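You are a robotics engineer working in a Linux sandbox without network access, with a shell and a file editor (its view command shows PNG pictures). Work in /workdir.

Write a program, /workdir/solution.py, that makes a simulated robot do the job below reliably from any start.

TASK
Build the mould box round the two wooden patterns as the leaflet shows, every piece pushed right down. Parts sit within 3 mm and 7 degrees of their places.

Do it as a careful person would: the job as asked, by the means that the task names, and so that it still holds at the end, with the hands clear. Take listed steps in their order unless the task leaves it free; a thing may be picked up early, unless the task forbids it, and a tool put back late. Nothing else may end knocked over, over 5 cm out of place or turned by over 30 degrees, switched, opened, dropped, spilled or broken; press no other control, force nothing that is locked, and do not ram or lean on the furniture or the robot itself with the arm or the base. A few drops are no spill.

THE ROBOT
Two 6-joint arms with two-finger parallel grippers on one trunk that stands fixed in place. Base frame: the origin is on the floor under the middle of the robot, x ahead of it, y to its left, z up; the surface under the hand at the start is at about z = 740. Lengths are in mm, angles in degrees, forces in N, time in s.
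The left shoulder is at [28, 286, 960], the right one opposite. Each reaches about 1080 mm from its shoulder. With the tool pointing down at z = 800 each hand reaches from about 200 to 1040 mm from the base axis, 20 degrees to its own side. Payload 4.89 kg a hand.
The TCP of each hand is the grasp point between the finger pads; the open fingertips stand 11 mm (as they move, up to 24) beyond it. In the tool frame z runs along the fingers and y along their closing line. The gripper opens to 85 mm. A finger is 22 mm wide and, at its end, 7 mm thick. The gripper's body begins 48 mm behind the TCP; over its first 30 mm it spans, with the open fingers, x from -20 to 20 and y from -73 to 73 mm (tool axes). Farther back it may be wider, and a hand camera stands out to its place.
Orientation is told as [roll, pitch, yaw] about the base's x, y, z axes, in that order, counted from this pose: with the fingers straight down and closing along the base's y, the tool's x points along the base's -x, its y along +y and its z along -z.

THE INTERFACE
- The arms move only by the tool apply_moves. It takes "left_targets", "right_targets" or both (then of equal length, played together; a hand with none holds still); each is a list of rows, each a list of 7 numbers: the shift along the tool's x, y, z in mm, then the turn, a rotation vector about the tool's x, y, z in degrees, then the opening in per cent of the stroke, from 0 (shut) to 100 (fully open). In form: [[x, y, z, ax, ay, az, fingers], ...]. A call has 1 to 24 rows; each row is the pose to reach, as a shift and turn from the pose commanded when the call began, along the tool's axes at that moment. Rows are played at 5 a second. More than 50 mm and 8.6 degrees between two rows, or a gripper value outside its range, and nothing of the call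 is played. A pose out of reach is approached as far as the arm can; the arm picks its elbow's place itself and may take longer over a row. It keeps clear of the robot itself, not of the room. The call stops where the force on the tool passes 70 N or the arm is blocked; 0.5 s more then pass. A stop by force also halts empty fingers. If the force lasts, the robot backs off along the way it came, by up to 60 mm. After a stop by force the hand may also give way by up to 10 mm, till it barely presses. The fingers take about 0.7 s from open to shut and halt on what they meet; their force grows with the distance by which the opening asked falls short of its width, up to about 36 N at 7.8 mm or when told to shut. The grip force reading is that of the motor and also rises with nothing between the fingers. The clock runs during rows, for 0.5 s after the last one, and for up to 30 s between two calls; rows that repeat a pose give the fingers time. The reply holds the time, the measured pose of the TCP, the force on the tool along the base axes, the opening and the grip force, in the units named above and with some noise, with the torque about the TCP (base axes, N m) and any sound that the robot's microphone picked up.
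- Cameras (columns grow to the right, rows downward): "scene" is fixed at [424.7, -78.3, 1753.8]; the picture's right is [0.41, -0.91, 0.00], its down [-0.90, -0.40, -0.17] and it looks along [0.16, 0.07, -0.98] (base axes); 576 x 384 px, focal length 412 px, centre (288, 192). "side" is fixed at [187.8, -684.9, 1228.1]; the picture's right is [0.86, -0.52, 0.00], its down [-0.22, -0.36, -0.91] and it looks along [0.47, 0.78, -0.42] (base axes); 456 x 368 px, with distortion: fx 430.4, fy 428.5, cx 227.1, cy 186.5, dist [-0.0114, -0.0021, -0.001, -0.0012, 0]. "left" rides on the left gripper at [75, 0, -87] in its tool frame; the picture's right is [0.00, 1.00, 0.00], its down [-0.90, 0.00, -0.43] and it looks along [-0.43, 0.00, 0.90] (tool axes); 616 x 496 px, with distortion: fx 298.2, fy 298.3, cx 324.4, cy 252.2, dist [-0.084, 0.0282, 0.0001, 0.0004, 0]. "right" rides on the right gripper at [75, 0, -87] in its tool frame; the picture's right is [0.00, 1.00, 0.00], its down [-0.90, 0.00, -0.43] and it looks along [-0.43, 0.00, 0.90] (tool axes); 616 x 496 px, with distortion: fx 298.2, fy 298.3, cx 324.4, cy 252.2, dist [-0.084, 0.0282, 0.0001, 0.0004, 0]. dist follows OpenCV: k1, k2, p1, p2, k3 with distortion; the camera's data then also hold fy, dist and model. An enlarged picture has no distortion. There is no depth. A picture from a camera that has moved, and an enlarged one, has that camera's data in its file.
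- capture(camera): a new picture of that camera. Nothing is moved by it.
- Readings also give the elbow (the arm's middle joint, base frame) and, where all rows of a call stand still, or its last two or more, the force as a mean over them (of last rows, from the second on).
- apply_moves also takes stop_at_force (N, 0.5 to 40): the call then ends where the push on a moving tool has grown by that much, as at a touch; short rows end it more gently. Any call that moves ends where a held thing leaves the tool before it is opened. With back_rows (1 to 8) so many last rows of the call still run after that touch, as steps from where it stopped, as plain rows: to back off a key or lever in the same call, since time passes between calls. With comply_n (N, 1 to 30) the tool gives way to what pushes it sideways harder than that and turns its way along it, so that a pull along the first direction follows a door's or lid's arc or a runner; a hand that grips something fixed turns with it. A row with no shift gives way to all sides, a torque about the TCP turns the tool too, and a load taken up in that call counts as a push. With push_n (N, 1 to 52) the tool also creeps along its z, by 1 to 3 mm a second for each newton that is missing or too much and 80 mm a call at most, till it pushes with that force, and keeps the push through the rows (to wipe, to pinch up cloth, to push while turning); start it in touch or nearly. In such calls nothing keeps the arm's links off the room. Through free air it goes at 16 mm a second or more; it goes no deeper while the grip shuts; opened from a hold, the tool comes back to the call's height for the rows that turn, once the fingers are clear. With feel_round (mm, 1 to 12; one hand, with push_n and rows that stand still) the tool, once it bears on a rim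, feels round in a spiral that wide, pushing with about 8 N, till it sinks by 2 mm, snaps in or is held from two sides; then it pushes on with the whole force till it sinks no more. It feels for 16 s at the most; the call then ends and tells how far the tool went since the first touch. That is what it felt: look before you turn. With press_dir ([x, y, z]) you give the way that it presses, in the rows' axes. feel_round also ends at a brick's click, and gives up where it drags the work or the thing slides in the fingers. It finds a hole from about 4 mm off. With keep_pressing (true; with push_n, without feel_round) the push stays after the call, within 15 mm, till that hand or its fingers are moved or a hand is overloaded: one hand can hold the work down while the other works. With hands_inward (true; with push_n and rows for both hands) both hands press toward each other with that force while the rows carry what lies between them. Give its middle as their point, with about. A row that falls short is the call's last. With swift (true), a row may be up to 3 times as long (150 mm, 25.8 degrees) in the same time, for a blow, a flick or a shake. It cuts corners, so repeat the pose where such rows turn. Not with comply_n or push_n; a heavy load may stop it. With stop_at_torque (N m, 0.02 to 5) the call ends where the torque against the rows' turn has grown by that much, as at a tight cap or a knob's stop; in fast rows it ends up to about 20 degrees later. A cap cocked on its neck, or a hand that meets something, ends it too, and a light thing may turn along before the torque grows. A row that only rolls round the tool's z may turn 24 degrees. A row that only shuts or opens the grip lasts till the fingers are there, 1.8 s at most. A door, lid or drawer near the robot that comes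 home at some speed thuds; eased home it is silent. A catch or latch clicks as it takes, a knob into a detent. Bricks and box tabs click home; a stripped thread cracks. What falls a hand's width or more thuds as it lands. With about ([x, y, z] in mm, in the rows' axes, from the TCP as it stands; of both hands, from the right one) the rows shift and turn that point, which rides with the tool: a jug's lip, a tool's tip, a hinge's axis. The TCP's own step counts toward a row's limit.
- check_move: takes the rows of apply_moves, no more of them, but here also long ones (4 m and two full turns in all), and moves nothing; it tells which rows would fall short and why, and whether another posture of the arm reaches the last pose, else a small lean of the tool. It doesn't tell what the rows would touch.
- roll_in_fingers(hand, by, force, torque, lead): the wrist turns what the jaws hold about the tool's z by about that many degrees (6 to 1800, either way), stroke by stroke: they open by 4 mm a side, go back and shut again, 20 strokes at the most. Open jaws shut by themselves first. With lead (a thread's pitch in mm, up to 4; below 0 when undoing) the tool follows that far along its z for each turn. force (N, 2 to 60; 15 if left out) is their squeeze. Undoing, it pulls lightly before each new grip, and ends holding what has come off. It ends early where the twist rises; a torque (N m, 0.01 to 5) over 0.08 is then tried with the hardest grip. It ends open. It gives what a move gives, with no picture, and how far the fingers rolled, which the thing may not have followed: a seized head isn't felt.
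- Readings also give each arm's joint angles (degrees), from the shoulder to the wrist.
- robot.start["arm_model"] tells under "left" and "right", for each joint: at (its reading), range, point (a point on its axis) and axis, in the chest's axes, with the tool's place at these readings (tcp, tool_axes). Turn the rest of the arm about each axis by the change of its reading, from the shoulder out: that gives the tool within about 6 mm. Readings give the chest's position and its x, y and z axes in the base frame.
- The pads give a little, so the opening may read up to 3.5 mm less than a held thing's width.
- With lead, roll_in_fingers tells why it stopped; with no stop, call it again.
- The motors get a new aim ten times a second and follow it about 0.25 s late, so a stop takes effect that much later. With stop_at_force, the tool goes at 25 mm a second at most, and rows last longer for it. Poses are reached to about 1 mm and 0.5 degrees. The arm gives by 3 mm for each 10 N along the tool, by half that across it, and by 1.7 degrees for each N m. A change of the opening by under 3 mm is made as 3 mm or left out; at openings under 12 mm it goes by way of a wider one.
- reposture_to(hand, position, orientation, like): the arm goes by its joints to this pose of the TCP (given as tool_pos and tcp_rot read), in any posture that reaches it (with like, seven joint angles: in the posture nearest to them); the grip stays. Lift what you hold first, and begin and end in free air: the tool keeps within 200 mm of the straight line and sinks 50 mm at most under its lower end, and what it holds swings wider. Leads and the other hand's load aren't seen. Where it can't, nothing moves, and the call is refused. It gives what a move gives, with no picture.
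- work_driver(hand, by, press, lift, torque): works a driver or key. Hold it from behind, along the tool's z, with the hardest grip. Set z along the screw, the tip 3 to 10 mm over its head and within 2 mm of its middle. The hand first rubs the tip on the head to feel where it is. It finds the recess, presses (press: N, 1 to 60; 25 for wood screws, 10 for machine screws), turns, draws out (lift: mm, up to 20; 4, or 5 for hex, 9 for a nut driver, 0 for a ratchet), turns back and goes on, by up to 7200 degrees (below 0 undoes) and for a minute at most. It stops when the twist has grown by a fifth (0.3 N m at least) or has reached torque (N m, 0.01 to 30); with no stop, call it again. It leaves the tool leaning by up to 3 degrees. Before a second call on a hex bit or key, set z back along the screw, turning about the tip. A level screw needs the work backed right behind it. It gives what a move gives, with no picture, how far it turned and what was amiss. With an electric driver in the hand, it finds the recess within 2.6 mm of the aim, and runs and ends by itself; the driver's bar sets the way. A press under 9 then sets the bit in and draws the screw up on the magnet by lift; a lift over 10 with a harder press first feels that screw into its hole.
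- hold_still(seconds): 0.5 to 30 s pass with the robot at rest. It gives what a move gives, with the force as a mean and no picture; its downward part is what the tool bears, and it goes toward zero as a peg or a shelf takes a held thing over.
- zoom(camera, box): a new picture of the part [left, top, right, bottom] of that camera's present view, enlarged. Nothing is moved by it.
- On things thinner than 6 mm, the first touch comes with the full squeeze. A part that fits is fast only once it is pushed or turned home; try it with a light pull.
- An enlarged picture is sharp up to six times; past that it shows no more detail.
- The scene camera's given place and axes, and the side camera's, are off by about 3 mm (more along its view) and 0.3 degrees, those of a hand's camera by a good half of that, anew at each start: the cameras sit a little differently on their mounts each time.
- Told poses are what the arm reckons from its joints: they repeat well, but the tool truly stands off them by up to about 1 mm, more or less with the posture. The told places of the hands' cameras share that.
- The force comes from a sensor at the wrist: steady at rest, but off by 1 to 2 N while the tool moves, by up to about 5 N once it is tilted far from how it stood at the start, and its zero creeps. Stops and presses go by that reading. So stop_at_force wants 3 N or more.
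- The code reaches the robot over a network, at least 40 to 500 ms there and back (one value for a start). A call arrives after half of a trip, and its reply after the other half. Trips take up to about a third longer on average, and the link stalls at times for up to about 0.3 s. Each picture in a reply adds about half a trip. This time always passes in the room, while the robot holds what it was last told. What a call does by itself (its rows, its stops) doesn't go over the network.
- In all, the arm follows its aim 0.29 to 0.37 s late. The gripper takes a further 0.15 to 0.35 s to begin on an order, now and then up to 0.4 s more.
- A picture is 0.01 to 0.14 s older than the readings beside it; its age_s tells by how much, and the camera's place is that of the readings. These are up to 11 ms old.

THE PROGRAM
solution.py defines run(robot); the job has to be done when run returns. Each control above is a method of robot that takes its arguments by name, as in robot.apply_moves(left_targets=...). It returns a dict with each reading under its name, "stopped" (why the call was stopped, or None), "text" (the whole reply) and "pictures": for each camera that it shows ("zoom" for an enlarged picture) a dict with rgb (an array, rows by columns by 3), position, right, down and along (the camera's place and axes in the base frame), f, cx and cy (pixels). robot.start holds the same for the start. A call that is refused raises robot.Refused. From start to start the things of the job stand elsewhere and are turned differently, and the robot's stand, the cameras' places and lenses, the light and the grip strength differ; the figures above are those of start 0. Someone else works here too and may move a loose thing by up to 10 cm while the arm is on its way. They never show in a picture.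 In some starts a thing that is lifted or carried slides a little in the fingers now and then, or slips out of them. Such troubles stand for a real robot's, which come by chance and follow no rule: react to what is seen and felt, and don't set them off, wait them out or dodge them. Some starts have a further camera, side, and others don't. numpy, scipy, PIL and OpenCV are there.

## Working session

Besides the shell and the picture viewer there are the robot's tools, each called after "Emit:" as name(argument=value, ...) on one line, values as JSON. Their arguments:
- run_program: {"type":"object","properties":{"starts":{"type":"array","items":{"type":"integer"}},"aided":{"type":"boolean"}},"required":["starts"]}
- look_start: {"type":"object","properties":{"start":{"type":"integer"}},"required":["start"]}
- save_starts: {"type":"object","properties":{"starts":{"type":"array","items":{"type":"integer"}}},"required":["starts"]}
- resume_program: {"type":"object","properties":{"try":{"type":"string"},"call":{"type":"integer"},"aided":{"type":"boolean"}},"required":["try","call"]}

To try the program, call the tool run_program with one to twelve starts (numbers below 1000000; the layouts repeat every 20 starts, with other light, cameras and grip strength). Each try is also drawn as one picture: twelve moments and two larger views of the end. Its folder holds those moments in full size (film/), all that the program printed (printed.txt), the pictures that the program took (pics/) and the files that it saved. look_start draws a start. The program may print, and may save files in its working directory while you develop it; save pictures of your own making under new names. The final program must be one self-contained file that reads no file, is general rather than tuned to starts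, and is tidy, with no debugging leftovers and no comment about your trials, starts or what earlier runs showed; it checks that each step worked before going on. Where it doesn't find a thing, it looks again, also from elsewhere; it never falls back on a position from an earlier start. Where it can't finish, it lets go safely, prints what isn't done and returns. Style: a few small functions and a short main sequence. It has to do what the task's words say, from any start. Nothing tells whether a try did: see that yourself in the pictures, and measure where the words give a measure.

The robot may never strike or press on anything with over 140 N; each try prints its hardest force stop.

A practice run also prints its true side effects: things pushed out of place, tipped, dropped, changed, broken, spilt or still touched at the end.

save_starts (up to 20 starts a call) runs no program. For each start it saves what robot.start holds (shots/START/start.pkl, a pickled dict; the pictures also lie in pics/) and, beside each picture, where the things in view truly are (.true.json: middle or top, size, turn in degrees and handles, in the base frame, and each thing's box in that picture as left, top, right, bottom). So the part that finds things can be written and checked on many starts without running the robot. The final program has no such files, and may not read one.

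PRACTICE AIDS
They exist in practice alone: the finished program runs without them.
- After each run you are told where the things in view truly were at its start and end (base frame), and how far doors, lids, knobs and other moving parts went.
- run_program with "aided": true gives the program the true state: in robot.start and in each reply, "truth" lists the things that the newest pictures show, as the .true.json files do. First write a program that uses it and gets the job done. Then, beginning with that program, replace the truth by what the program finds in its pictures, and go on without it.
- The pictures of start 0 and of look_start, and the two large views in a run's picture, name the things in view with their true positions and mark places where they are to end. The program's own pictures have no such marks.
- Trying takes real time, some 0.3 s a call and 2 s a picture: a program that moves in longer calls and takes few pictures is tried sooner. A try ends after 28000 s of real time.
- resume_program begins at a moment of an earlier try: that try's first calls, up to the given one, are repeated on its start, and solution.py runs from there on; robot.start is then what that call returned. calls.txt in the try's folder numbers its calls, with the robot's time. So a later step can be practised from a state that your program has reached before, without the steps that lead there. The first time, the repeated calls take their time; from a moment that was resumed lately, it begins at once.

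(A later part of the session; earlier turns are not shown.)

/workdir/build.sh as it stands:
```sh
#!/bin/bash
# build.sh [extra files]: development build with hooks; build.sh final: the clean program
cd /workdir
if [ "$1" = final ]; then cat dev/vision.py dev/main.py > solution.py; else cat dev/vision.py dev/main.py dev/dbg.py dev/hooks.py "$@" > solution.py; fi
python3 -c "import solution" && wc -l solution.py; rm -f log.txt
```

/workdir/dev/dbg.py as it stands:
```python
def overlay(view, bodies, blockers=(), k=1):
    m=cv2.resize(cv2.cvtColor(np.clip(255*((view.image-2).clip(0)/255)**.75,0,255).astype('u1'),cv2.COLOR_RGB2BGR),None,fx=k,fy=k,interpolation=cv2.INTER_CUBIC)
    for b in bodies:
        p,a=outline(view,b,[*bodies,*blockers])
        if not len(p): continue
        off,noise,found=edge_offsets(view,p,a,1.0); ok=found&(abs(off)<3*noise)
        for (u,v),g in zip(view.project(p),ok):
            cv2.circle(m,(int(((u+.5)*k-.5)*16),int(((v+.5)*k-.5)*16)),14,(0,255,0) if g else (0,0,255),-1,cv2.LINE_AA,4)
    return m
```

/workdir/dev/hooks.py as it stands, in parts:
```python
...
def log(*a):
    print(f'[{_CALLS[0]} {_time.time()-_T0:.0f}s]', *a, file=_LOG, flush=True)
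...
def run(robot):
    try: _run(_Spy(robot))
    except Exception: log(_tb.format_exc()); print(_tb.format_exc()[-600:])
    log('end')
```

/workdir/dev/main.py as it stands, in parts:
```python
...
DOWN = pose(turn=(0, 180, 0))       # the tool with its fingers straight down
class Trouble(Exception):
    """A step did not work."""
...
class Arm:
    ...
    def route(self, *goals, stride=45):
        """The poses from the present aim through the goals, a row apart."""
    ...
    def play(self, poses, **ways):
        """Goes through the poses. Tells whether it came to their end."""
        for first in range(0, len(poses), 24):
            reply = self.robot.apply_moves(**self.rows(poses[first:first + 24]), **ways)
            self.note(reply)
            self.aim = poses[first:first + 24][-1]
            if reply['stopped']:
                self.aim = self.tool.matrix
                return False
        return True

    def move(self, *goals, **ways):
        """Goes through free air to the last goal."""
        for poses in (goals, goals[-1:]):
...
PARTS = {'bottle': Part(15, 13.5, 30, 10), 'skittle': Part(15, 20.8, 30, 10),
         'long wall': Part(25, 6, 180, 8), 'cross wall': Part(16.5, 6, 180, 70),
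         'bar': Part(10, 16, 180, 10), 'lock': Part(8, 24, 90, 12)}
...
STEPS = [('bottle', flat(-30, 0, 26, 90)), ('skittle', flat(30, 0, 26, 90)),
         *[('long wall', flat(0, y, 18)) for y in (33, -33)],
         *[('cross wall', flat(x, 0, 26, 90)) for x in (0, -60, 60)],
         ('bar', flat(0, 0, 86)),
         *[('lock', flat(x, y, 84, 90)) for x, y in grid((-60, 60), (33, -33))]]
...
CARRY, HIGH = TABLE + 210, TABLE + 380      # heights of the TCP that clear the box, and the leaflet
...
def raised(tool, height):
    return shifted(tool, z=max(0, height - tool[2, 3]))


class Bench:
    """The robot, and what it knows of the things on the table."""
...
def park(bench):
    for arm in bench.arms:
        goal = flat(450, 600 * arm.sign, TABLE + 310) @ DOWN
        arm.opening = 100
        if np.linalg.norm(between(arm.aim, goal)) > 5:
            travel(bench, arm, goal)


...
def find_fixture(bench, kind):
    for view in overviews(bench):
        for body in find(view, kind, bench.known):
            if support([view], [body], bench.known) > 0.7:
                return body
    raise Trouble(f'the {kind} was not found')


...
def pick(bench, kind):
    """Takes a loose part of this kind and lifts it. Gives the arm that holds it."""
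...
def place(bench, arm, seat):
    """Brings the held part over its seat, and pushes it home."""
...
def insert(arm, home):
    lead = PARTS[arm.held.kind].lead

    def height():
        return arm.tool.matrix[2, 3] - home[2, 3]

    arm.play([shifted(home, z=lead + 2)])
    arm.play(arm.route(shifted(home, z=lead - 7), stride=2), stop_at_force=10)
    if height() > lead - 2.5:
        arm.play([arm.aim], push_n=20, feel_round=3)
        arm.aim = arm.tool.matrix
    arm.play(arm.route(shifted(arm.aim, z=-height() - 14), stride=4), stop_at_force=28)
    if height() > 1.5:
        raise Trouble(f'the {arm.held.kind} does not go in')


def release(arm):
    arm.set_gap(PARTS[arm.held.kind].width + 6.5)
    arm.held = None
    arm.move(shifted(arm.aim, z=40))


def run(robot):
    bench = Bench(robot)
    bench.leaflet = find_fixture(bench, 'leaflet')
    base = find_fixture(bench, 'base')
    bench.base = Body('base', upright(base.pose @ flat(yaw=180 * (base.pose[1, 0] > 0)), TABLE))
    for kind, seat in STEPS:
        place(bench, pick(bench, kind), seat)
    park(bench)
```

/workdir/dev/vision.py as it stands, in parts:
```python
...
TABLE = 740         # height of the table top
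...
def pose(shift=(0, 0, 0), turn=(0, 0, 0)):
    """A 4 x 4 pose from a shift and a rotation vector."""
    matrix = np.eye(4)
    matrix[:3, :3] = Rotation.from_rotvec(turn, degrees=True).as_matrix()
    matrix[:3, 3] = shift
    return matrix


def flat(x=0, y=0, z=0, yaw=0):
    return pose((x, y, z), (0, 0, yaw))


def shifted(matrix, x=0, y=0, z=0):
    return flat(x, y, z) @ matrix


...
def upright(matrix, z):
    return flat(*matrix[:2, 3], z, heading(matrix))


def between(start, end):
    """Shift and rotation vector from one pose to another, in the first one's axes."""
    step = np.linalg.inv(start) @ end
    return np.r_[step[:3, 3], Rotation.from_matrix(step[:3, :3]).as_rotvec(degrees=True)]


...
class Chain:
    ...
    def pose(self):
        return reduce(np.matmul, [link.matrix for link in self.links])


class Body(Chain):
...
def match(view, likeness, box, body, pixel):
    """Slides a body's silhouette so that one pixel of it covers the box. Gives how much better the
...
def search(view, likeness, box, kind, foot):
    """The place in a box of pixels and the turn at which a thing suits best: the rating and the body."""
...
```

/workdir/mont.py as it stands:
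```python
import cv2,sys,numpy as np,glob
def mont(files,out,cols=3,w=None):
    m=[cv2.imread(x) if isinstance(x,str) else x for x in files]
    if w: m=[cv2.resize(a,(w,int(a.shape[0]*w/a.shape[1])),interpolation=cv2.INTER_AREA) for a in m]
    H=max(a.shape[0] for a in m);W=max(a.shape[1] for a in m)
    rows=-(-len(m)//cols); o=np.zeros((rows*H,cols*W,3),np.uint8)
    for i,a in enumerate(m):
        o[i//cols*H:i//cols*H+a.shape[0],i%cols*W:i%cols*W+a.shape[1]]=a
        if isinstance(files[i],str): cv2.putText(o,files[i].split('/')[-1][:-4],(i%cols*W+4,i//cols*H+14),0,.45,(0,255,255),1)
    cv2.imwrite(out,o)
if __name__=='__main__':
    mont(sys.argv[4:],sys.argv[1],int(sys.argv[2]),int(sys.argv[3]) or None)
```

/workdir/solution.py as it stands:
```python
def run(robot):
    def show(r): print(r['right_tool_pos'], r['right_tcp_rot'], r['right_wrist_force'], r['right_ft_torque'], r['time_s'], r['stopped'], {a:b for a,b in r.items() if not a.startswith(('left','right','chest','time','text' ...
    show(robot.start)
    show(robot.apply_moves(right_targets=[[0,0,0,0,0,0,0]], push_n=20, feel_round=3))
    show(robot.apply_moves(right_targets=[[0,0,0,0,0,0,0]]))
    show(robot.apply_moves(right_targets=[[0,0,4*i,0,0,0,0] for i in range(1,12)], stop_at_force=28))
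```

```bash
cd /workdir/runs/015_start3; python3 ../../mont.py /tmp/m.png 1 0 dbg_033*; sed -n '/PLACE long/,$p' log.txt | awk '/measure/{m=$0} /insert home/{print m; c=7} c>0{print; c--}' | cut -c1-320 | head -18
```

```text
[81 107s]   measure 20 base [554.69 129.55 740.33   0.    -0.08 -86.63] hold [ 1.24 -0.05  0.4  -0.07  0.19  0.11] part-seat [-0.15 -0.56 11.18 -0.27  0.27  0.23] cams [-0.7   1.02  1.14  0.22  0.01 -0.07] [ 0.25  1.39  1.05 -0.38 -0.01  0.11] support [0.97 0.97 0.92 0.99]
[81 107s]   insert home [587.49 133.11 834.92   0.07  -0.27 -86.74]
[82 109s]     l 1  [587.8, 133.6, 844.8] [-0.2, 0.0, -86.5] F [-0.3, 0.6, 0.3] T [-0.07, -0.06, 0.0] gap 6.1  
[83 111s]     l 5 {'stop_at_force': 10} [587.8, 133.5, 839.0] [-0.1, -0.1, -86.5] F [0.0, -0.9, 7.5] T [-0.08, 0.04, -0.01] gap 6.1  
[84 114s]     l 5 {'stop_at_force': 28} [588.0, 133.0, 835.1] [-0.2, -0.1, -86.5] F [-0.1, 0.2, 1.7] T [-0.08, -0.03, 0.01] gap 6.1 STOP row 5 (left hand): force 
[85 116s]     l 2  [587.4, 133.5, 834.9] [-0.2, -0.1, -86.5] F [-0.3, 0.1, 0.4] T [0.0, -0.03, 0.0] gap 12.9  
[86 117s]     l 2  [587.3, 133.7, 874.7] [-0.2, -0.1, -86.5] F [0.1, 0.3, -0.2] T [-0.04, 0.01, 0.0] gap 12.9  
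[86 117s] === PICK long wall
[112 151s]   measure 26 base [555.17 129.66 740.37   0.02  -0.07 -86.66] hold [ 0.29 -0.09  0.46 -0.12  0.21  0.06] part-seat [ 0.42 -0.3  11.11 -0.14  0.09 -0.08] cams [-0.63  0.96  1.12  0.13  0.01 -0.02] [ 0.03  1.43  1.14 -0.37  0.04  0.14] support [0.9  0.97 0.89 0.99]
[112 151s]   insert home [522.08 128.43 834.89   0.14  -0.29 -86.72]
[113 152s]     l 1  [522.6, 128.8, 844.7] [0.0, -0.2, -86.8] F [0.8, 0.2, -1.0] T [-0.02, 0.11, 0.01] gap 6.1  
[114 155s]     l 5 {'stop_at_force': 10} [522.2, 128.3, 837.7] [-0.1, -0.2, -86.8] F [-0.9, 0.0, 7.2] T [0.03, 0.16, 0.02] gap 6.1  
[115 158s]     l 5 {'stop_at_force': 28} [522.4, 128.2, 835.1] [-0.1, -0.2, -86.8] F [-0.5, -0.2, 1.8] T [0.0, 0.19, 0.02] gap 6.1 STOP row 5 (left hand): force 
[116 160s]     l 2  [522.3, 128.2, 835.1] [0.4, -0.2, -86.8] F [-0.6, 1.0, 0.0] T [-0.13, -0.08, 0.0] gap 12.9  
[117 160s]     l 2  [522.5, 128.9, 874.9] [0.4, -0.2, -86.8] F [0.7, 0.7, -0.8] T [-0.09, 0.1, -0.02] gap 12.9  
[117 160s] === PICK cross wall
[143 192s]   measure 33 base [553.65 128.9  740.02  -0.06  -0.05 -86.66] hold [-1.17  0.05  1.76 -0.02 -0.21 -0.04] part-seat [ 0.28  0.66 73.54 -0.07 -0.48 -0.08] cams [ 1.05  0.15  0.59 -0.32 -0.13  0.16] [-1.25  0.76  0.13  0.07 -0.    0.06] support [0.95 1.   0.78 1.  ]
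[143 192s]   insert home [555.22 129.01 841.75  -0.03   0.28   3.38]
```

View /tmp/m.png

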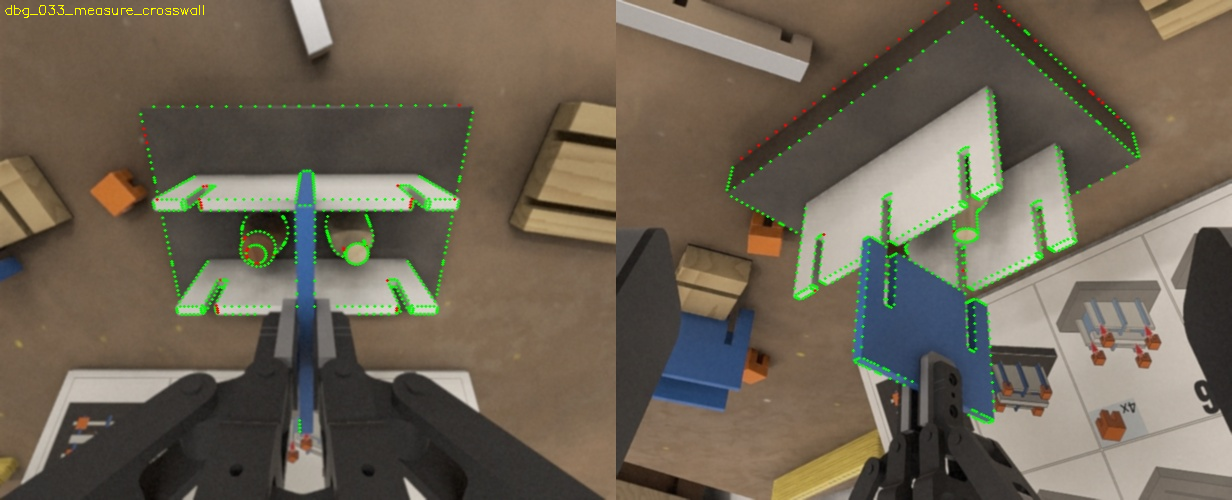

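```bash
cd /workdir; python3 - <<'E'
s=open('dev/main.py').read()
s=s.replace("""                self.aim = self.tool.matrix
                return False
        return True
""","""                self.aim = self.tool.matrix
                return False
        if np.linalg.norm(self.force) < 3:      # in free air, the readings tell where the aim truly is
            self.aim = self.aim @ pose(*between(self.aim, self.tool.matrix).reshape(2, 3) / 2)
        return True
""")
a=s.index("    arm.play([shifted(home, z=lead + 2)])"); b=s.index("def release(arm):")
s=s[:a]+'''    arm.play([shifted(home, z=lead + 2)])
    for _ in range(3):
        arm.play(arm.route(shifted(arm.aim, z=-height() - 5), stride=3), stop_at_force=12)
        if height() < 2:
            arm.play(arm.route(shifted(arm.aim, z=-12), stride=2), stop_at_force=22)
            return
        arm.play([arm.aim], push_n=25, feel_round=3)
    raise Trouble(f'the {arm.held.kind} does not go in')


'''+s[b:]
a=s.index("def run(robot):")
s=s[:a]+'''def withdraw(bench):
    """Takes the hands up after a step that did not work."""
    for arm in bench.arms:
        if arm.held and abs(arm.gap - PARTS[arm.held.kind].width) > 3:
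            arm.held = None
        arm.move(raised(arm.aim, CARRY))


def add(bench, kind, seat):
    for attempt in range(3):
        try:
            return place(bench, next((arm for arm in bench.arms if arm.held), None) or pick(bench, kind), seat)
        except Trouble as trouble:
            print(trouble)
            withdraw(bench)
    raise Trouble(f'the {kind} was not placed')


def run(robot):
    bench = Bench(robot)
    bench.leaflet = find_fixture(bench, 'leaflet')
    base = find_fixture(bench, 'base')
    bench.base = Body('base', upright(base.pose @ flat(yaw=180 * (base.pose[1, 0] > 0)), TABLE))
    for kind, seat in STEPS:
        add(bench, kind, seat)
    park(bench)
'''
open('dev/main.py','w').write(s)
s=open('dev/hooks.py').read()
s=s.replace("    except Exception: log(_tb.format_exc()); print(_tb.format_exc()[-600:])","    except Trouble as t: log('GAVE UP', t); print('GAVE UP', t)\n    except Exception: log(_tb.format_exc()); print(_tb.format_exc()[-400:])")
open('dev/hooks.py','w').write(s)
E
cat > dev/sum.py <<'E'
import re,sys,glob,numpy as np
for d in sorted(glob.glob('/workdir/runs/%s_*'%sys.argv[1]),key=lambda d:int(d.split('start')[1])):
    L=open(d+'/log.txt').read().split('\n'); print('##',d.split('/')[-1], L[-2][:40]); kind=''
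    last=None
    for l in L:
        if '=== P' in l: kind=l.split('===')[1].strip()[:40]
        if '=== PICK' in l: last=np.zeros(6)
        m=re.search(r'measure (\d+).*hold \[([^\]]*)\].*support \[([^\]]*)\]',l)
        if m:
            h=np.array(m[2].split(),float); sp=np.array(m[3].split(),float)
            if abs(h-last)[[0,2,4]].max()>3.5 or sp.min()<0.6: print('  ',l.split(']')[0],kind,'dbg',m[1],'hold',h,'sup',sp)
            last=h
        if 'TROUBLE' in l or 'GAVE' in l or 'Error' in l or 'NOTE' in l: print('  ',l[:150],'|',kind)
        if 'feel_round' in l: print('  ',l.split(']')[0],kind,'FEEL',l.split('STOP')[-1][18:60],l.split(':')[-1][:30])
E
./build.sh
```

```text
872 solution.py
```

Emit:
run_program(starts=[1,2,3,4,5,6])

```text
start 1: the program ran to its end; ended at 465 s after 265 calls; force stops 0; side effects: none; picture: runs/017_start1/film.png
truly, at the start (base frame, mm): mould box base middle [543.0, 18.0, 758.0], turned 5.0 degrees; bottle pattern middle [316.0, 109.0, 770.0], turned -19.0 degrees; skittle pattern middle [376.0, 231.0, 770.0], turned -117.0 degrees; long wall middle [498.0, 258.0, 785.0], turned -105.0 degrees; long wall middle [544.0, 245.0, 785.0], turned -105.0 degrees; cross wall middle [455.0, -131.0, 781.0], turned -28.0 degrees; cross wall middle [433.0, -171.0, 781.0], turned -28.0 degrees; cross wall middle [412.0, -212.0, 781.0], turned -28.0 degrees; hold-down bar middle [317.0, -48.0, 751.0], turned -180.0 degrees; corner lock middle [565.0, -330.0, 751.0], turned 146.0 degrees; corner lock middle [452.0, -307.0, 751.0], turned -132.0 degrees; corner lock middle [563.0, -129.0, 751.0], turned -102.0 degrees; corner lock middle [358.0, -350.0, 751.0], turned -119.0 degrees; leaflet middle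 [808.0, 28.0, 873.0], turned -84.0 degrees; long wall rack middle [521.0, 252.0, 751.0], turned -105.0 degrees; cross wall rack middle [433.0, -171.0, 751.0], turned -118.0 degrees
truly, at the end (base frame, mm): mould box base middle [543.0, 18.0, 758.0], turned 5.0 degrees; bottle pattern middle [573.0, 20.0, 796.0], turned -70.0 degrees; skittle pattern middle [513.0, 15.0, 796.0], turned -174.0 degrees; long wall middle [546.0, -14.0, 797.0], turned 5.0 degrees; long wall middle [540.0, 51.0, 797.0], turned 5.0 degrees; cross wall middle [483.0, 13.0, 801.0], turned 95.0 degrees; cross wall middle [603.0, 24.0, 801.0], turned 95.0 degrees; cross wall middle [543.0, 18.0, 801.0], turned 95.0 degrees; hold-down bar middle [543.0, 18.0, 838.0], turned -175.0 degrees; corner lock middle [565.0, -330.0, 751.0], turned 146.0 degrees; corner lock middle [452.0, -307.0, 751.0], turned -132.0 degrees; corner lock middle [563.0, -129.0, 751.0], turned -102.0 degrees; corner lock middle [281.0, -297.0, 751.0], turned -123.0 degrees; cross wall rack middle [433.0, -171.0, 751.0], turned -118.0 degrees
the lock is no longer there
the lock is out of reach
the lock is out of reach
GAVE UP the lock was not placed

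start 2: the program ran to its end; ended at 77 s after 80 calls; force stops 0; side effects: none; picture: runs/017_start2/film.png
truly, at the start (base frame, mm): mould box base middle [485.0, 66.0, 758.0], turned 87.0 degrees; bottle pattern middle [272.0, 252.0, 770.0], turned -49.0 degrees; skittle pattern middle [293.0, 374.0, 770.0], turned -78.0 degrees; long wall middle [416.0, 341.0, 785.0], turned -70.0 degrees; long wall middle [461.0, 358.0, 785.0], turned -70.0 degrees; cross wall middle [412.0, -169.0, 781.0], turned -1.0 degrees; cross wall middle [411.0, -215.0, 781.0], turned -1.0 degrees; cross wall middle [411.0, -261.0, 781.0], turned -1.0 degrees; hold-down bar middle [462.0, -91.0, 751.0], turned -179.0 degrees; corner lock middle [492.0, -144.0, 751.0], turned 3.0 degrees; corner lock middle [281.0, 33.0, 751.0], turned 62.0 degrees; corner lock middle [267.0, -117.0, 751.0], turned -85.0 degrees; corner lock middle [606.0, -163.0, 751.0], turned 165.0 degrees; leaflet middle [738.0, 110.0, 873.0], turned -85.0 degrees; cross wall rack middle [411.0, -215.0, 751.0], turned -91.0 degrees; long wall rack middle [439.0, 349.0, 751.0], turned -70.0 degrees
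truly, at the end (base frame, mm): mould box base middle [485.0, 66.0, 758.0], turned 87.0 degrees; bottle pattern middle [486.0, 96.0, 796.0], turned -18.0 degrees; skittle pattern middle [293.0, 374.0, 770.0], turned -78.0 degrees; long wall middle [416.0, 341.0, 785.0], turned -70.0 degrees; long wall middle [461.0, 358.0, 785.0], turned -70.0 degrees; cross wall middle [412.0, -169.0, 781.0], turned -1.0 degrees; cross wall middle [411.0, -215.0, 781.0], turned -1.0 degrees; cross wall middle [411.0, -261.0, 781.0], turned -1.0 degrees; hold-down bar middle [462.0, -91.0, 751.0], turned -179.0 degrees; corner lock middle [492.0, -144.0, 751.0], turned 3.0 degrees; corner lock middle [281.0, 33.0, 751.0], turned 62.0 degrees; corner lock middle [267.0, -117.0, 751.0], turned -85.0 degrees; corner lock middle [606.0, -163.0, 751.0], turned 165.0 degrees; long wall rack middle [439.0, 349.0, 751.0], turned -70.0 degrees
the skittle is out of reach
the skittle is out of reach
the skittle is out of reach
GAVE UP the skittle was not placed

start 3: the program ran to its end; ended at 617 s after 357 calls; force stops 0; side effects: none; picture: runs/017_start3/film.png
truly, at the start (base frame, mm): mould box base middle [554.0, 129.0, 758.0], turned -87.0 degrees; bottle pattern middle [351.0, 241.0, 770.0], turned -179.0 degrees; skittle pattern middle [341.0, 321.0, 770.0], turned -7.0 degrees; long wall middle [489.0, 365.0, 785.0], turned -95.0 degrees; long wall middle [537.0, 360.0, 785.0], turned -95.0 degrees; cross wall middle [553.0, -99.0, 781.0], turned 23.0 degrees; cross wall middle [571.0, -141.0, 781.0], turned 23.0 degrees; cross wall middle [589.0, -183.0, 781.0], turned 23.0 degrees; hold-down bar middle [375.0, 100.0, 751.0], turned 25.0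 degrees; corner lock middle [457.0, -230.0, 751.0], turned 0.0 degrees; corner lock middle [542.0, -17.0, 751.0], turned -142.0 degrees; corner lock middle [474.0, -137.0, 751.0], turned -83.0 degrees; corner lock middle [677.0, -196.0, 751.0], turned -91.0 degrees; cross wall rack middle [571.0, -141.0, 751.0], turned -67.0 degrees; long wall rack middle [513.0, 362.0, 751.0], turned -95.0 degrees; leaflet middle [820.0, 102.0, 873.0], turned -87.0 degrees
truly, at the end (base frame, mm): mould box base middle [554.0, 129.0, 758.0], turned -87.0 degrees; bottle pattern middle [553.0, 159.0, 796.0], turned -137.0 degrees; skittle pattern middle [556.0, 100.0, 796.0], turned 39.0 degrees; long wall middle [588.0, 131.0, 797.0], turned -87.0 degrees; long wall middle [522.0, 127.0, 797.0], turned -87.0 degrees; cross wall middle [554.0, 129.0, 801.0], turned 3.0 degrees; cross wall middle [551.0, 190.0, 801.0], turned 3.0 degrees; cross wall middle [558.0, 70.0, 801.0], turned 3.0 degrees; hold-down bar middle [555.0, 129.0, 837.0], turned -87.0 degrees; corner lock middle [591.0, 71.0, 835.0], turned 4.0 degrees; corner lock middle [585.0, 191.0, 835.0], turned -86.0 degrees; corner lock middle [525.0, 68.0, 835.0], turned -87.0 degrees; corner lock middle [518.0, 188.0, 835.0], turned -86.0 degrees; long wall rack middle [513.0, 362.0, 751.0], turned -95.0 degrees

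start 4: the program ran to its end; ended at 34 s after 54 calls; force stops 0; side effects: none; picture: runs/017_start4/film.png
truly, at the start (base frame, mm): mould box base middle [482.0, 98.0, 758.0], turned 13.0 degrees; bottle pattern middle [265.0, 333.0, 770.0], turned -81.0 degrees; skittle pattern middle [346.0, 369.0, 770.0], turned -118.0 degrees; long wall middle [523.0, 318.0, 785.0], turned -77.0 degrees; long wall middle [570.0, 329.0, 785.0], turned -77.0 degrees; cross wall middle [530.0, -134.0, 781.0], turned 3.0 degrees; cross wall middle [532.0, -180.0, 781.0], turned 3.0 degrees; cross wall middle [534.0, -226.0, 781.0], turned 3.0 degrees; hold-down bar middle [357.0, -116.0, 751.0], turned 110.0 degrees; corner lock middle [491.0, -51.0, 751.0], turned -108.0 degrees; corner lock middle [278.0, 110.0, 751.0], turned 120.0 degrees; corner lock middle [451.0, -283.0, 751.0], turned 8.0 degrees; corner lock middle [444.0, -64.0, 751.0], turned 168.0 degrees; long wall rack middle [546.0, 324.0, 751.0], turned -77.0 degrees; cross wall rack middle [532.0, -180.0, 751.0], turned -87.0 degrees; leaflet middle [808.0, 32.0, 873.0], turned -83.0 degrees
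truly, at the end (base frame, mm): mould box base middle [482.0, 98.0, 758.0], turned 13.0 degrees; bottle pattern middle [265.0, 333.0, 770.0], turned -81.0 degrees; skittle pattern middle [346.0, 369.0, 770.0], turned -118.0 degrees; long wall middle [523.0, 318.0, 785.0], turned -77.0 degrees; long wall middle [570.0, 329.0, 785.0], turned -77.0 degrees; cross wall middle [530.0, -134.0, 781.0], turned 3.0 degrees; cross wall middle [532.0, -180.0, 781.0], turned 3.0 degrees; cross wall middle [534.0, -226.0, 781.0], turned 3.0 degrees; hold-down bar middle [357.0, -116.0, 751.0], turned 110.0 degrees; corner lock middle [491.0, -51.0, 751.0], turned -108.0 degrees; corner lock middle [278.0, 110.0, 751.0], turned 120.0 degrees; corner lock middle [451.0, -283.0, 751.0], turned 8.0 degrees; corner lock middle [444.0, -64.0, 751.0], turned 168.0 degrees; long wall rack middle [546.0, 324.0, 751.0], turned -77.0 degrees
the bottle is out of reach
the bottle is out of reach
the bottle is out of reach
GAVE UP the bottle was not placed

start 5: the program ran to its end; ended at 581 s after 363 calls; force stops 0; side effects: none; picture: runs/017_start5/film.png
truly, at the start (base frame, mm): mould box base middle [605.0, -9.0, 758.0], turned -5.0 degrees; bottle pattern middle [415.0, 150.0, 770.0], turned 86.0 degrees; skittle pattern middle [454.0, 279.0, 770.0], turned -103.0 degrees; long wall middle [545.0, 229.0, 785.0], turned -102.0 degrees; long wall middle [592.0, 219.0, 785.0], turned -102.0 degrees; cross wall middle [492.0, -168.0, 781.0], turned 1.0 degrees; cross wall middle [493.0, -214.0, 781.0], turned 1.0 degrees; cross wall middle [494.0, -260.0, 781.0], turned 1.0 degrees; hold-down bar middle [390.0, 37.0, 751.0], turned 176.0 degrees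; corner lock middle [477.0, 185.0, 751.0], turned -23.0 degrees; corner lock middle [489.0, -375.0, 751.0], turned 108.0 degrees; corner lock middle [445.0, -70.0, 751.0], turned 38.0 degrees; corner lock middle [629.0, -333.0, 751.0], turned 169.0 degrees; long wall rack middle [568.0, 224.0, 751.0], turned -102.0 degrees; cross wall rack middle [493.0, -214.0, 751.0], turned -89.0 degrees; leaflet middle [891.0, 88.0, 873.0], turned -83.0 degrees
truly, at the end (base frame, mm): mould box base middle [605.0, -9.0, 758.0], turned -5.0 degrees; bottle pattern middle [575.0, -7.0, 796.0], turned 26.0 degrees; skittle pattern middle [635.0, -12.0, 796.0], turned -167.0 degrees; long wall middle [608.0, 24.0, 797.0], turned -5.0 degrees; long wall middle [602.0, -41.0, 797.0], turned -5.0 degrees; cross wall middle [665.0, -15.0, 801.0], turned 85.0 degrees; cross wall middle [545.0, -3.0, 801.0], turned 85.0 degrees; cross wall middle [605.0, -9.0, 801.0], turned 85.0 degrees; hold-down bar middle [605.0, -10.0, 837.0], turned 175.0 degrees; corner lock middle [668.0, 18.0, 835.0], turned -95.0 degrees; corner lock middle [543.0, -35.0, 835.0], turned 175.0 degrees; corner lock middle [662.0, -47.0, 835.0], turned 85.0 degrees; corner lock middle [548.0, 29.0, 835.0], turned -95.0 degrees
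the lock is no longer there

start 6: the program ran to its end; ended at 592 s after 373 calls; force stops 0; side effects: none; picture: runs/017_start6/film.png
truly, at the start (base frame, mm): mould box base middle [646.0, 7.0, 758.0], turned -104.0 degrees; bottle pattern middle [549.0, 274.0, 770.0], turned -2.0 degrees; skittle pattern middle [570.0, 353.0, 770.0], turned 55.0 degrees; long wall middle [673.0, 318.0, 785.0], turned -112.0 degrees; long wall middle [717.0, 300.0, 785.0], turned -112.0 degrees; cross wall middle [631.0, -186.0, 781.0], turned -18.0 degrees; cross wall middle [617.0, -230.0, 781.0], turned -18.0 degrees; cross wall middle [603.0, -274.0, 781.0], turned -18.0 degrees; hold-down bar middle [478.0, 58.0, 751.0], turned -70.0 degrees; corner lock middle [490.0, -306.0, 751.0], turned -105.0 degrees; corner lock middle [789.0, -242.0, 751.0], turned 89.0 degrees; corner lock middle [438.0, -107.0, 751.0], turned -85.0 degrees; corner lock middle [859.0, -191.0, 751.0], turned -17.0 degrees; long wall rack middle [695.0, 309.0, 751.0], turned -112.0 degrees; cross wall rack middle [617.0, -230.0, 751.0], turned -108.0 degrees; leaflet middle [924.0, 71.0, 873.0], turned -81.0 degrees
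truly, at the end (base frame, mm): mould box base middle [646.0, 7.0, 758.0], turned -104.0 degrees; bottle pattern middle [653.0, 36.0, 796.0], turned 8.0 degrees; skittle pattern middle [638.0, -22.0, 796.0], turned 58.0 degrees; long wall middle [614.0, 15.0, 797.0], turned -104.0 degrees; long wall middle [678.0, -1.0, 797.0], turned -104.0 degrees; cross wall middle [646.0, 7.0, 801.0], turned -14.0 degrees; cross wall middle [632.0, -51.0, 801.0], turned -14.0 degrees; cross wall middle [661.0, 65.0, 801.0], turned -14.0 degrees; hold-down bar middle [646.0, 7.0, 837.0], turned -104.0 degrees; corner lock middle [664.0, -59.0, 835.0], turned -104.0 degrees; corner lock middle [693.0, 57.0, 835.0], turned 76.0 degrees; corner lock middle [600.0, -44.0, 835.0], turned -104.0 degrees; corner lock middle [629.0, 73.0, 835.0], turned -104.0 degrees
the right hand was stopped on its way
```

```bash
cd /workdir; python3 dev/sum.py 017; grep -h "check " runs/017_start{1,2,4}/log.txt | sed 's/^\[[^]]*\]//' | cut -c1-210 | sort | uniq -c | sort -rn | head -12; grep -B8 -A3 TROUBLE runs/017_start6/log.txt | cut -c1-220
```

```text
## 017_start1 [265 444s] end
   [25 30s PLACE bottle left [-30.   0.  26.] dbg 6 hold [-0.49 -0.1  -2.02 -0.1   0.71 -0.01] sup [0.96 0.97 0.93 0.98]
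   [107 145s PLACE long wall left [  0. -33.  18.] dbg 24 hold [ 0.42  0.17 -4.95  0.63 -0.22 -0.15] sup [0.96 0.93 0.78 0.98]
   [143 230s PLACE cross wall right [ 0.  0. 26.] FEEL ): it sank and bears again, or is held fro  [-0.3, -0.6, -34.8]}
   [195 322s PLACE cross wall right [60.  0. 26.] dbg 41 hold [-0.99 -0.25 -4.53 -0.1   0.63 -0.12] sup [0.98 1.   0.68 0.96]
   [202 354s PLACE cross wall right [60.  0. 26.] FEEL ): it sank and bears again, or is held fro  [-0.1, 0.2, -28.2]}
   [243 428s] TROUBLE in pick the lock is no longer there | PICK lock
   [253 436s] TROUBLE in pick the lock is out of reach | PICK lock
   [263 443s] TROUBLE in pick the lock is out of reach | PICK lock
   [265 444s] GAVE UP the lock was not placed | PICK lock
## 017_start2 [80 53s] end
   [46 40s] TROUBLE in pick the skittle is out of reach | PICK skittle
   [62 46s] TROUBLE in pick the skittle is out of reach | PICK skittle
   [78 52s] TROUBLE in pick the skittle is out of reach | PICK skittle
   [80 53s] GAVE UP the skittle was not placed | PICK skittle
## 017_start3 [357 596s] end
   [144 223s PLACE cross wall right [ 0.  0. 26.] FEEL ): it sank and bears again, or is held fro  [-1.2, -0.1, -34.4]}
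   [174 290s PLACE cross wall right [-60.   0.  26.] FEEL ): it sank and bears again, or is held fro  [-0.9, 0.1, -33.8]}
## 017_start4 [54 23s] end
   [18 8s] TROUBLE in pick the bottle is out of reach | PICK bottle
   [35 16s] TROUBLE in pick the bottle is out of reach | PICK bottle
   [52 22s] TROUBLE in pick the bottle is out of reach | PICK bottle
   [54 23s] GAVE UP the bottle was not placed | PICK bottle
## 017_start5 [363 589s] end
   [144 209s PLACE cross wall right [ 0.  0. 26.] FEEL ): it sank and bears again, or is held fro  [0.4, -0.5, -33.4]}
   [167 242s PLACE cross wall right [-60.   0.  26.] dbg 36 hold [-0.07  0.17 -6.48 -0.22 -0.54  0.11] sup [0.93 1.   0.76 0.96]
   [174 269s PLACE cross wall right [-60.   0.  26.] FEEL ): it sank and bears again, or is held fro  [-0.1, 0.1, -11.5]}
   [204 341s PLACE cross wall right [60.  0. 26.] FEEL ): it sank and bears again, or is held fro  [-0.1, -0.3, -8.2]}
   [275 453s] TROUBLE in pick the lock is no longer there | PICK lock
## 017_start6 [373 572s] end
   [79 97s PLACE long wall left [ 0. 33. 18.] dbg 17 hold [-1.11  0.14 -4.48 -0.03 -0.03  0.11] sup [1.   0.96 0.89 0.99]
   [146 206s PLACE cross wall right [ 0.  0. 26.] FEEL ): it sank and bears again, or is held fro  [-0.4, 0.1, -16.0]}
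   [314 477s] TROUBLE in pick the right hand was stopped on its way | PICK lock
      3      check left hand would fall short: row 5 (row 5: the arm would meet the robot's body; short by 28.0 mm and 0.0 degrees; no clear posture reaches the last pose from here; it does with the tool turned by [-14
      3      check left hand would fall short: row 11 (row 11: the arm would meet the robot's body; short by 28.0 mm and 0.0 degrees; no clear posture reaches the last pose from here; it does with the tool turned by [-
      2      check left hand would fall short: row 9 (row 9: the arm would meet the robot's body; short by 28.0 mm and 0.0 degrees; no clear posture reaches the last pose from here; it does with the tool turned by [-9.
      2      check left hand would fall short: row 7 (row 7: the arm would meet the robot's body; short by 28.0 mm and 0.0 degrees; no clear posture reaches the last pose from here; it does with the tool turned by [-9.
      2      check left hand would fall short: row 5 (row 5: the arm would meet the robot's body; short by 85.0 mm and 0.0 degrees; no clear posture reaches the last pose from here; it does with the tool turned by [-6.
      2      check left hand would fall short: row 3 (row 3: the arm would meet the robot's body; short by 28.0 mm and 0.0 degrees; no clear posture reaches the last pose from here; it does with the tool turned by [-12
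      2      check left hand would fall short: row 24 (row 24: the arm would meet the robot's body; short by 46.0 mm and 0.0 degrees; no clear posture reaches the last pose from here; it does with the tool turned by [1
      2      check left hand would fall short: row 22 (row 22: the arm would meet the robot's body; short by 28.0 mm and 0.0 degrees; no clear posture reaches the last pose from here; it does with the tool turned by [1
      2      check left hand would fall short: row 2 (row 2: the arm would meet the robot's body; short by 70.0 mm and 0.0 degrees; no clear posture reaches the last pose from here; it does with the tool turned by [-10
      2      check left hand would fall short: row 18 (row 18: the arm would meet the robot's body; short by 46.0 mm and 0.0 degrees; no clear posture reaches the last pose from here; it does with the tool turned by [6
      2      check left hand would fall short: row 18 (row 18: the arm would meet the robot's body; short by 28.0 mm and 0.0 degrees; no clear posture reaches the last pose from here; it does with the tool turned by [6
      2      check left hand would fall short: row 13 (row 13: the arm would meet the robot's body; short by 28.0 mm and 0.0 degrees; no clear posture reaches the last pose from here; it does with the tool turned by [-
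[305 470s]     r 11  [468.2, -301.2, 950.5] [0.0, 0.0, 0.2] F [-1.5, -0.7, 0.7] T [0.08, -0.2, 0.01] gap 85.2  
[306 471s]   found lock [ 491.6  -305.29  739.53   74.96] support 0.95 60
[308 473s]     r 8  [491.2, -305.2, 816.0] [0.0, 0.1, -14.9] F [-1.1, -0.3, 0.6] T [0.01, -0.12, 0.03] gap 40.0  
[310 474s]     r 2  [492.2, -306.4, 791.5] [0.1, 0.0, -15.4] F [-1.5, -1.1, 1.3] T [0.15, -0.18, 0.02] gap 40.0  
[311 474s]     r 2 {'stop_at_force': 6} [492.3, -306.4, 778.7] [0.0, 0.1, -15.4] F [-1.0, -0.4, 1.0] T [0.03, -0.13, 0.02] gap 40.0  
[312 475s]     r 2  [492.0, -306.3, 778.7] [0.3, -0.2, -15.7] F [-0.7, -0.3, 1.3] T [0.01, -0.13, 0.02] gap 24.1  
[313 477s]     r 2 {'stop_at_force': 25} [491.6, -306.2, 798.6] [0.3, -0.2, -15.7] F [-1.0, -0.4, 0.0] T [0.03, -0.13, -0.01] gap 23.1  
[314 477s]     r 5  [491.6, -306.0, 816.5] [0.2, -0.1, -15.7] F [-0.7, -0.6, 0.5] T [0.07, -0.09, 0.0] gap 0.0 STOP row 1 (right hand): the held thing left the tool 
[314 477s] TROUBLE in pick the right hand was stopped on its way
[315 478s]     l 2  [449.9, 599.8, 1050.1] [0.0, 0.3, 0.2] F [0.0, 0.2, 0.8] T [-0.04, 0.01, 0.01] gap 85.2  
[316 479s]     r 4  [490.4, -306.0, 950.1] [0.3, -0.2, -15.7] F [-0.4, -1.2, 0.3] T [0.16, -0.05, 0.01] gap 0.0  
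[316 479s] === PICK lock
```

```bash
cd /workdir; cat > /tmp/x.py <<'E'
import re
def run(robot):
    bench = Bench(robot); park(bench); arm = bench.arms[0]
    out = open('log.txt', 'w')
    for yaw in (0, -90, 90):
      for z in (780, 830, 880, 950, 1030):
        print('yaw', yaw, 'z', z, file=out)
        for y in range(450, -460, -100):
            xs = list(range(420, 130, -15))
            poses = [flat(450, y, z, yaw) @ DOWN] + [flat(x, y, z, yaw) @ DOWN for x in xs]
            t = robot.check_move(**arm.rows(poses))['text']
            rows = re.findall(r'rows? ([\d, to-]+)', t)
            m = re.search(r'\(row (\d+): ([^;]*)', t)
            print('  y', y, 'ok' if 'every row' in t else ('min x', ([450] + xs)[int(m[1]) - 1] + 15, m[2]) if m else t, file=out)
            if (yaw, z, y) in ((0, 830, 350), (0, 950, 250)): print(t, file=out)
E
cat dev/vision.py dev/main.py /tmp/x.py > solution.py; grep -h "check " runs/017_start4/log.txt | head -14 | cut -c1-130; grep "found bottle" runs/017_start4/log.txt | head -3
```

```text
[9 7s]     check left hand would fall short: row 7 (row 7: the arm would meet the robot's body; short by 46.0 mm and 0.0 degrees; 
[10 8s]     check left hand would fall short: row 2 (row 2: the arm would meet the robot's body; short by 70.0 mm and 0.0 degrees;
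[11 8s]     check left hand would fall short: row 11 (row 11: the arm would meet the robot's body; short by 46.0 mm and 0.0 degree
[12 8s]     check left hand would fall short: row 5 (row 5: the arm would meet the robot's body; short by 85.0 mm and 0.0 degrees;
[13 8s]     check left hand would fall short: row 15 (row 15: the arm would meet the robot's body; short by 46.0 mm and 0.0 degree
[14 8s]     check left hand would fall short: row 9 (row 9: the arm would meet the robot's body; short by 46.0 mm and 0.0 degrees;
[15 8s]     check left hand would fall short: row 19 (row 19: the arm would meet the robot's body; short by 46.0 mm and 0.0 degree
[16 8s]     check left hand would fall short: row 14 (row 14: the arm would meet the robot's body; short by 46.0 mm and 0.0 degree
[17 8s]     check left hand would fall short: row 24 (row 24: the arm would meet the robot's body; short by 46.0 mm and 0.0 degree
[18 8s]     check left hand would fall short: row 18 (row 18: the arm would meet the robot's body; short by 46.0 mm and 0.0 degree
[26 15s]     check left hand would fall short: row 7 (row 7: the arm would meet the robot's body; short by 45.0 mm and 0.0 degrees
[27 15s]     check left hand would fall short: row 2 (row 2: the arm would meet the robot's body; short by 70.0 mm and 0.0 degrees
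[28 15s]     check left hand would fall short: row 11 (row 11: the arm would meet the robot's body; short by 45.0 mm and 0.0 degre
[29 15s]     check left hand would fall short: row 5 (row 5: the arm would meet the robot's body; short by 83.0 mm and 0.0 degrees
[5 5s]   found bottle [261.44 329.21 739.84   8.91] support 0.97 3
[8 7s]   found bottle [263.71 333.35 738.17  -5.31] support 0.90 4
[22 12s]   found bottle [261.49 329.19 739.84  -9.88] support 0.95 5
```

Emit:
run_program(starts=[4])

```text
start 4: the program ran to its end; ended at 21 s after 152 calls; force stops 0; side effects: none; picture: runs/018_start4/film.png
truly, at the start (base frame, mm): mould box base middle [482.0, 98.0, 758.0], turned 13.0 degrees; bottle pattern middle [265.0, 333.0, 770.0], turned -81.0 degrees; skittle pattern middle [346.0, 369.0, 770.0], turned -118.0 degrees; long wall middle [523.0, 318.0, 785.0], turned -77.0 degrees; long wall middle [570.0, 329.0, 785.0], turned -77.0 degrees; cross wall middle [530.0, -134.0, 781.0], turned 3.0 degrees; cross wall middle [532.0, -180.0, 781.0], turned 3.0 degrees; cross wall middle [534.0, -226.0, 781.0], turned 3.0 degrees; hold-down bar middle [357.0, -116.0, 751.0], turned 110.0 degrees; corner lock middle [491.0, -51.0, 751.0], turned -108.0 degrees; corner lock middle [278.0, 110.0, 751.0], turned 120.0 degrees; corner lock middle [451.0, -283.0, 751.0], turned 8.0 degrees; corner lock middle [444.0, -64.0, 751.0], turned 168.0 degrees; long wall rack middle [546.0, 324.0, 751.0], turned -77.0 degrees; cross wall rack middle [532.0, -180.0, 751.0], turned -87.0 degrees; leaflet middle [808.0, 32.0, 873.0], turned -83.0 degrees
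truly, at the end (base frame, mm): mould box base middle [482.0, 98.0, 758.0], turned 13.0 degrees; bottle pattern middle [265.0, 333.0, 770.0], turned -81.0 degrees; skittle pattern middle [346.0, 369.0, 770.0], turned -118.0 degrees; long wall middle [523.0, 318.0, 785.0], turned -77.0 degrees; long wall middle [570.0, 329.0, 785.0], turned -77.0 degrees; cross wall middle [530.0, -134.0, 781.0], turned 3.0 degrees; cross wall middle [532.0, -180.0, 781.0], turned 3.0 degrees; cross wall middle [534.0, -226.0, 781.0], turned 3.0 degrees; hold-down bar middle [357.0, -116.0, 751.0], turned 110.0 degrees; corner lock middle [491.0, -51.0, 751.0], turned -108.0 degrees; corner lock middle [278.0, 110.0, 751.0], turned 120.0 degrees; corner lock middle [451.0, -283.0, 751.0], turned 8.0 degrees; corner lock middle [444.0, -64.0, 751.0], turned 168.0 degrees; long wall rack middle [546.0, 324.0, 751.0], turned -77.0 degrees
```

```bash
cd /workdir; python3 - <<'E'
import re
for l in open('runs/018_start4/log.txt'):
    if l.startswith('yaw'): print(); print(l.strip(), end=': ')
    elif l.startswith('  y'):
        m=re.match(r"  y (-?\d+) (ok|\('min x', (\d+), .(.*))",l)
        print(f"{m[1]}:{m[3] or 'ok'}{'' if not m[4] or 'body' in m[4] else '*'}" if m else l, end=' ')
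    else: T=globals().get('T','')+l
print(T)
E
grep -v body runs/018_start4/log.txt | grep min | cut -d"'" -f4- | sort | uniq -c; python3 - <<'E'
import json,glob
P=[]
for s in range(20):
    d={}
    for f in glob.glob(f'/workdir/shots/{s}/pics/*.true.json'):
        t=json.load(open(f)); t=t if isinstance(t,list) else t.get('things',t)
        for o in t:
            m=o.get('middle') or o.get('top'); d[(o['name'],round(m[0]),round(m[1]))]=1
    print(s,[k for k in d if k[1]<375])
E
```

```text
yaw 0 z 780: 450:330 350:330 250:270 150:180 50:180 -50:180 -150:180 -250:255* -350:315* -450:465* 
yaw 0 z 830: 450:300 350:300 250:240 150:ok 50:ok -50:ok -150:ok -250:315* -350:330* -450:465* 
yaw 0 z 880: 450:255 350:270 250:210 150:ok 50:ok -50:ok -150:ok -250:315* -350:330* -450:465* 
yaw 0 z 950: 450:270 350:225 250:ok 150:ok 50:ok -50:ok -150:ok -250:300* -350:315* -450:465* 
yaw 0 z 1030: 450:270 350:210 250:ok 150:ok 50:ok -50:ok -150:180* -250:270* -350:270* -450:465* 
yaw -90 z 780: 450:330 350:330 250:270 150:225 50:225 -50:225 -150:225 -250:255* -350:315* -450:465* 
yaw -90 z 830: 450:300 350:300 250:240 150:ok 50:ok -50:ok -150:ok -250:270* -350:300* -450:465* 
yaw -90 z 880: 450:255 350:255 250:180 150:ok 50:ok -50:ok -150:ok -250:285* -350:315* -450:465* 
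yaw -90 z 950: 450:270 350:255 250:180 150:ok 50:ok -50:ok -150:ok -250:300* -350:315* -450:465* 
yaw -90 z 1030: 450:270 350:225 250:ok 150:ok 50:ok -50:ok -150:180* -250:270* -350:285* -450:465* 
yaw 90 z 780: 450:330 350:330 250:270 150:225 50:225 -50:225 -150:225 -250:255* -350:315* -450:465* 
yaw 90 z 830: 450:300 350:300 250:240 150:ok 50:ok -50:ok -150:195* -250:270* -350:300* -450:465* 
yaw 90 z 880: 450:270 350:255 250:180 150:ok 50:ok -50:ok -150:210* -250:285* -350:315* -450:465* 
yaw 90 z 950: 450:270 350:255 250:180 150:ok 50:ok -50:ok -150:195* -250:300* -350:315* -450:465* 
yaw 90 z 1030: 450:270 350:225 250:ok 150:ok 50:ok -50:ok -150:180* -250:270* -350:285* -450:465* left hand would fall short: row 11, 12, 13, 14, 15, 16, 17, 18, 19, 20, 21 (row 11: the arm would meet the robot's body; short by 9.0 mm and 0.0 degrees; no clear posture reaches the last pose from here)
every row is in reach

     15 joint 3 at its end (1 is at the shoulder)')
     36 the arm would meet the other arm')Traceback (most recent call last):
  File "<stdin>", line 8, in <module>
TypeError: 'NoneType' object is not subscriptable
```

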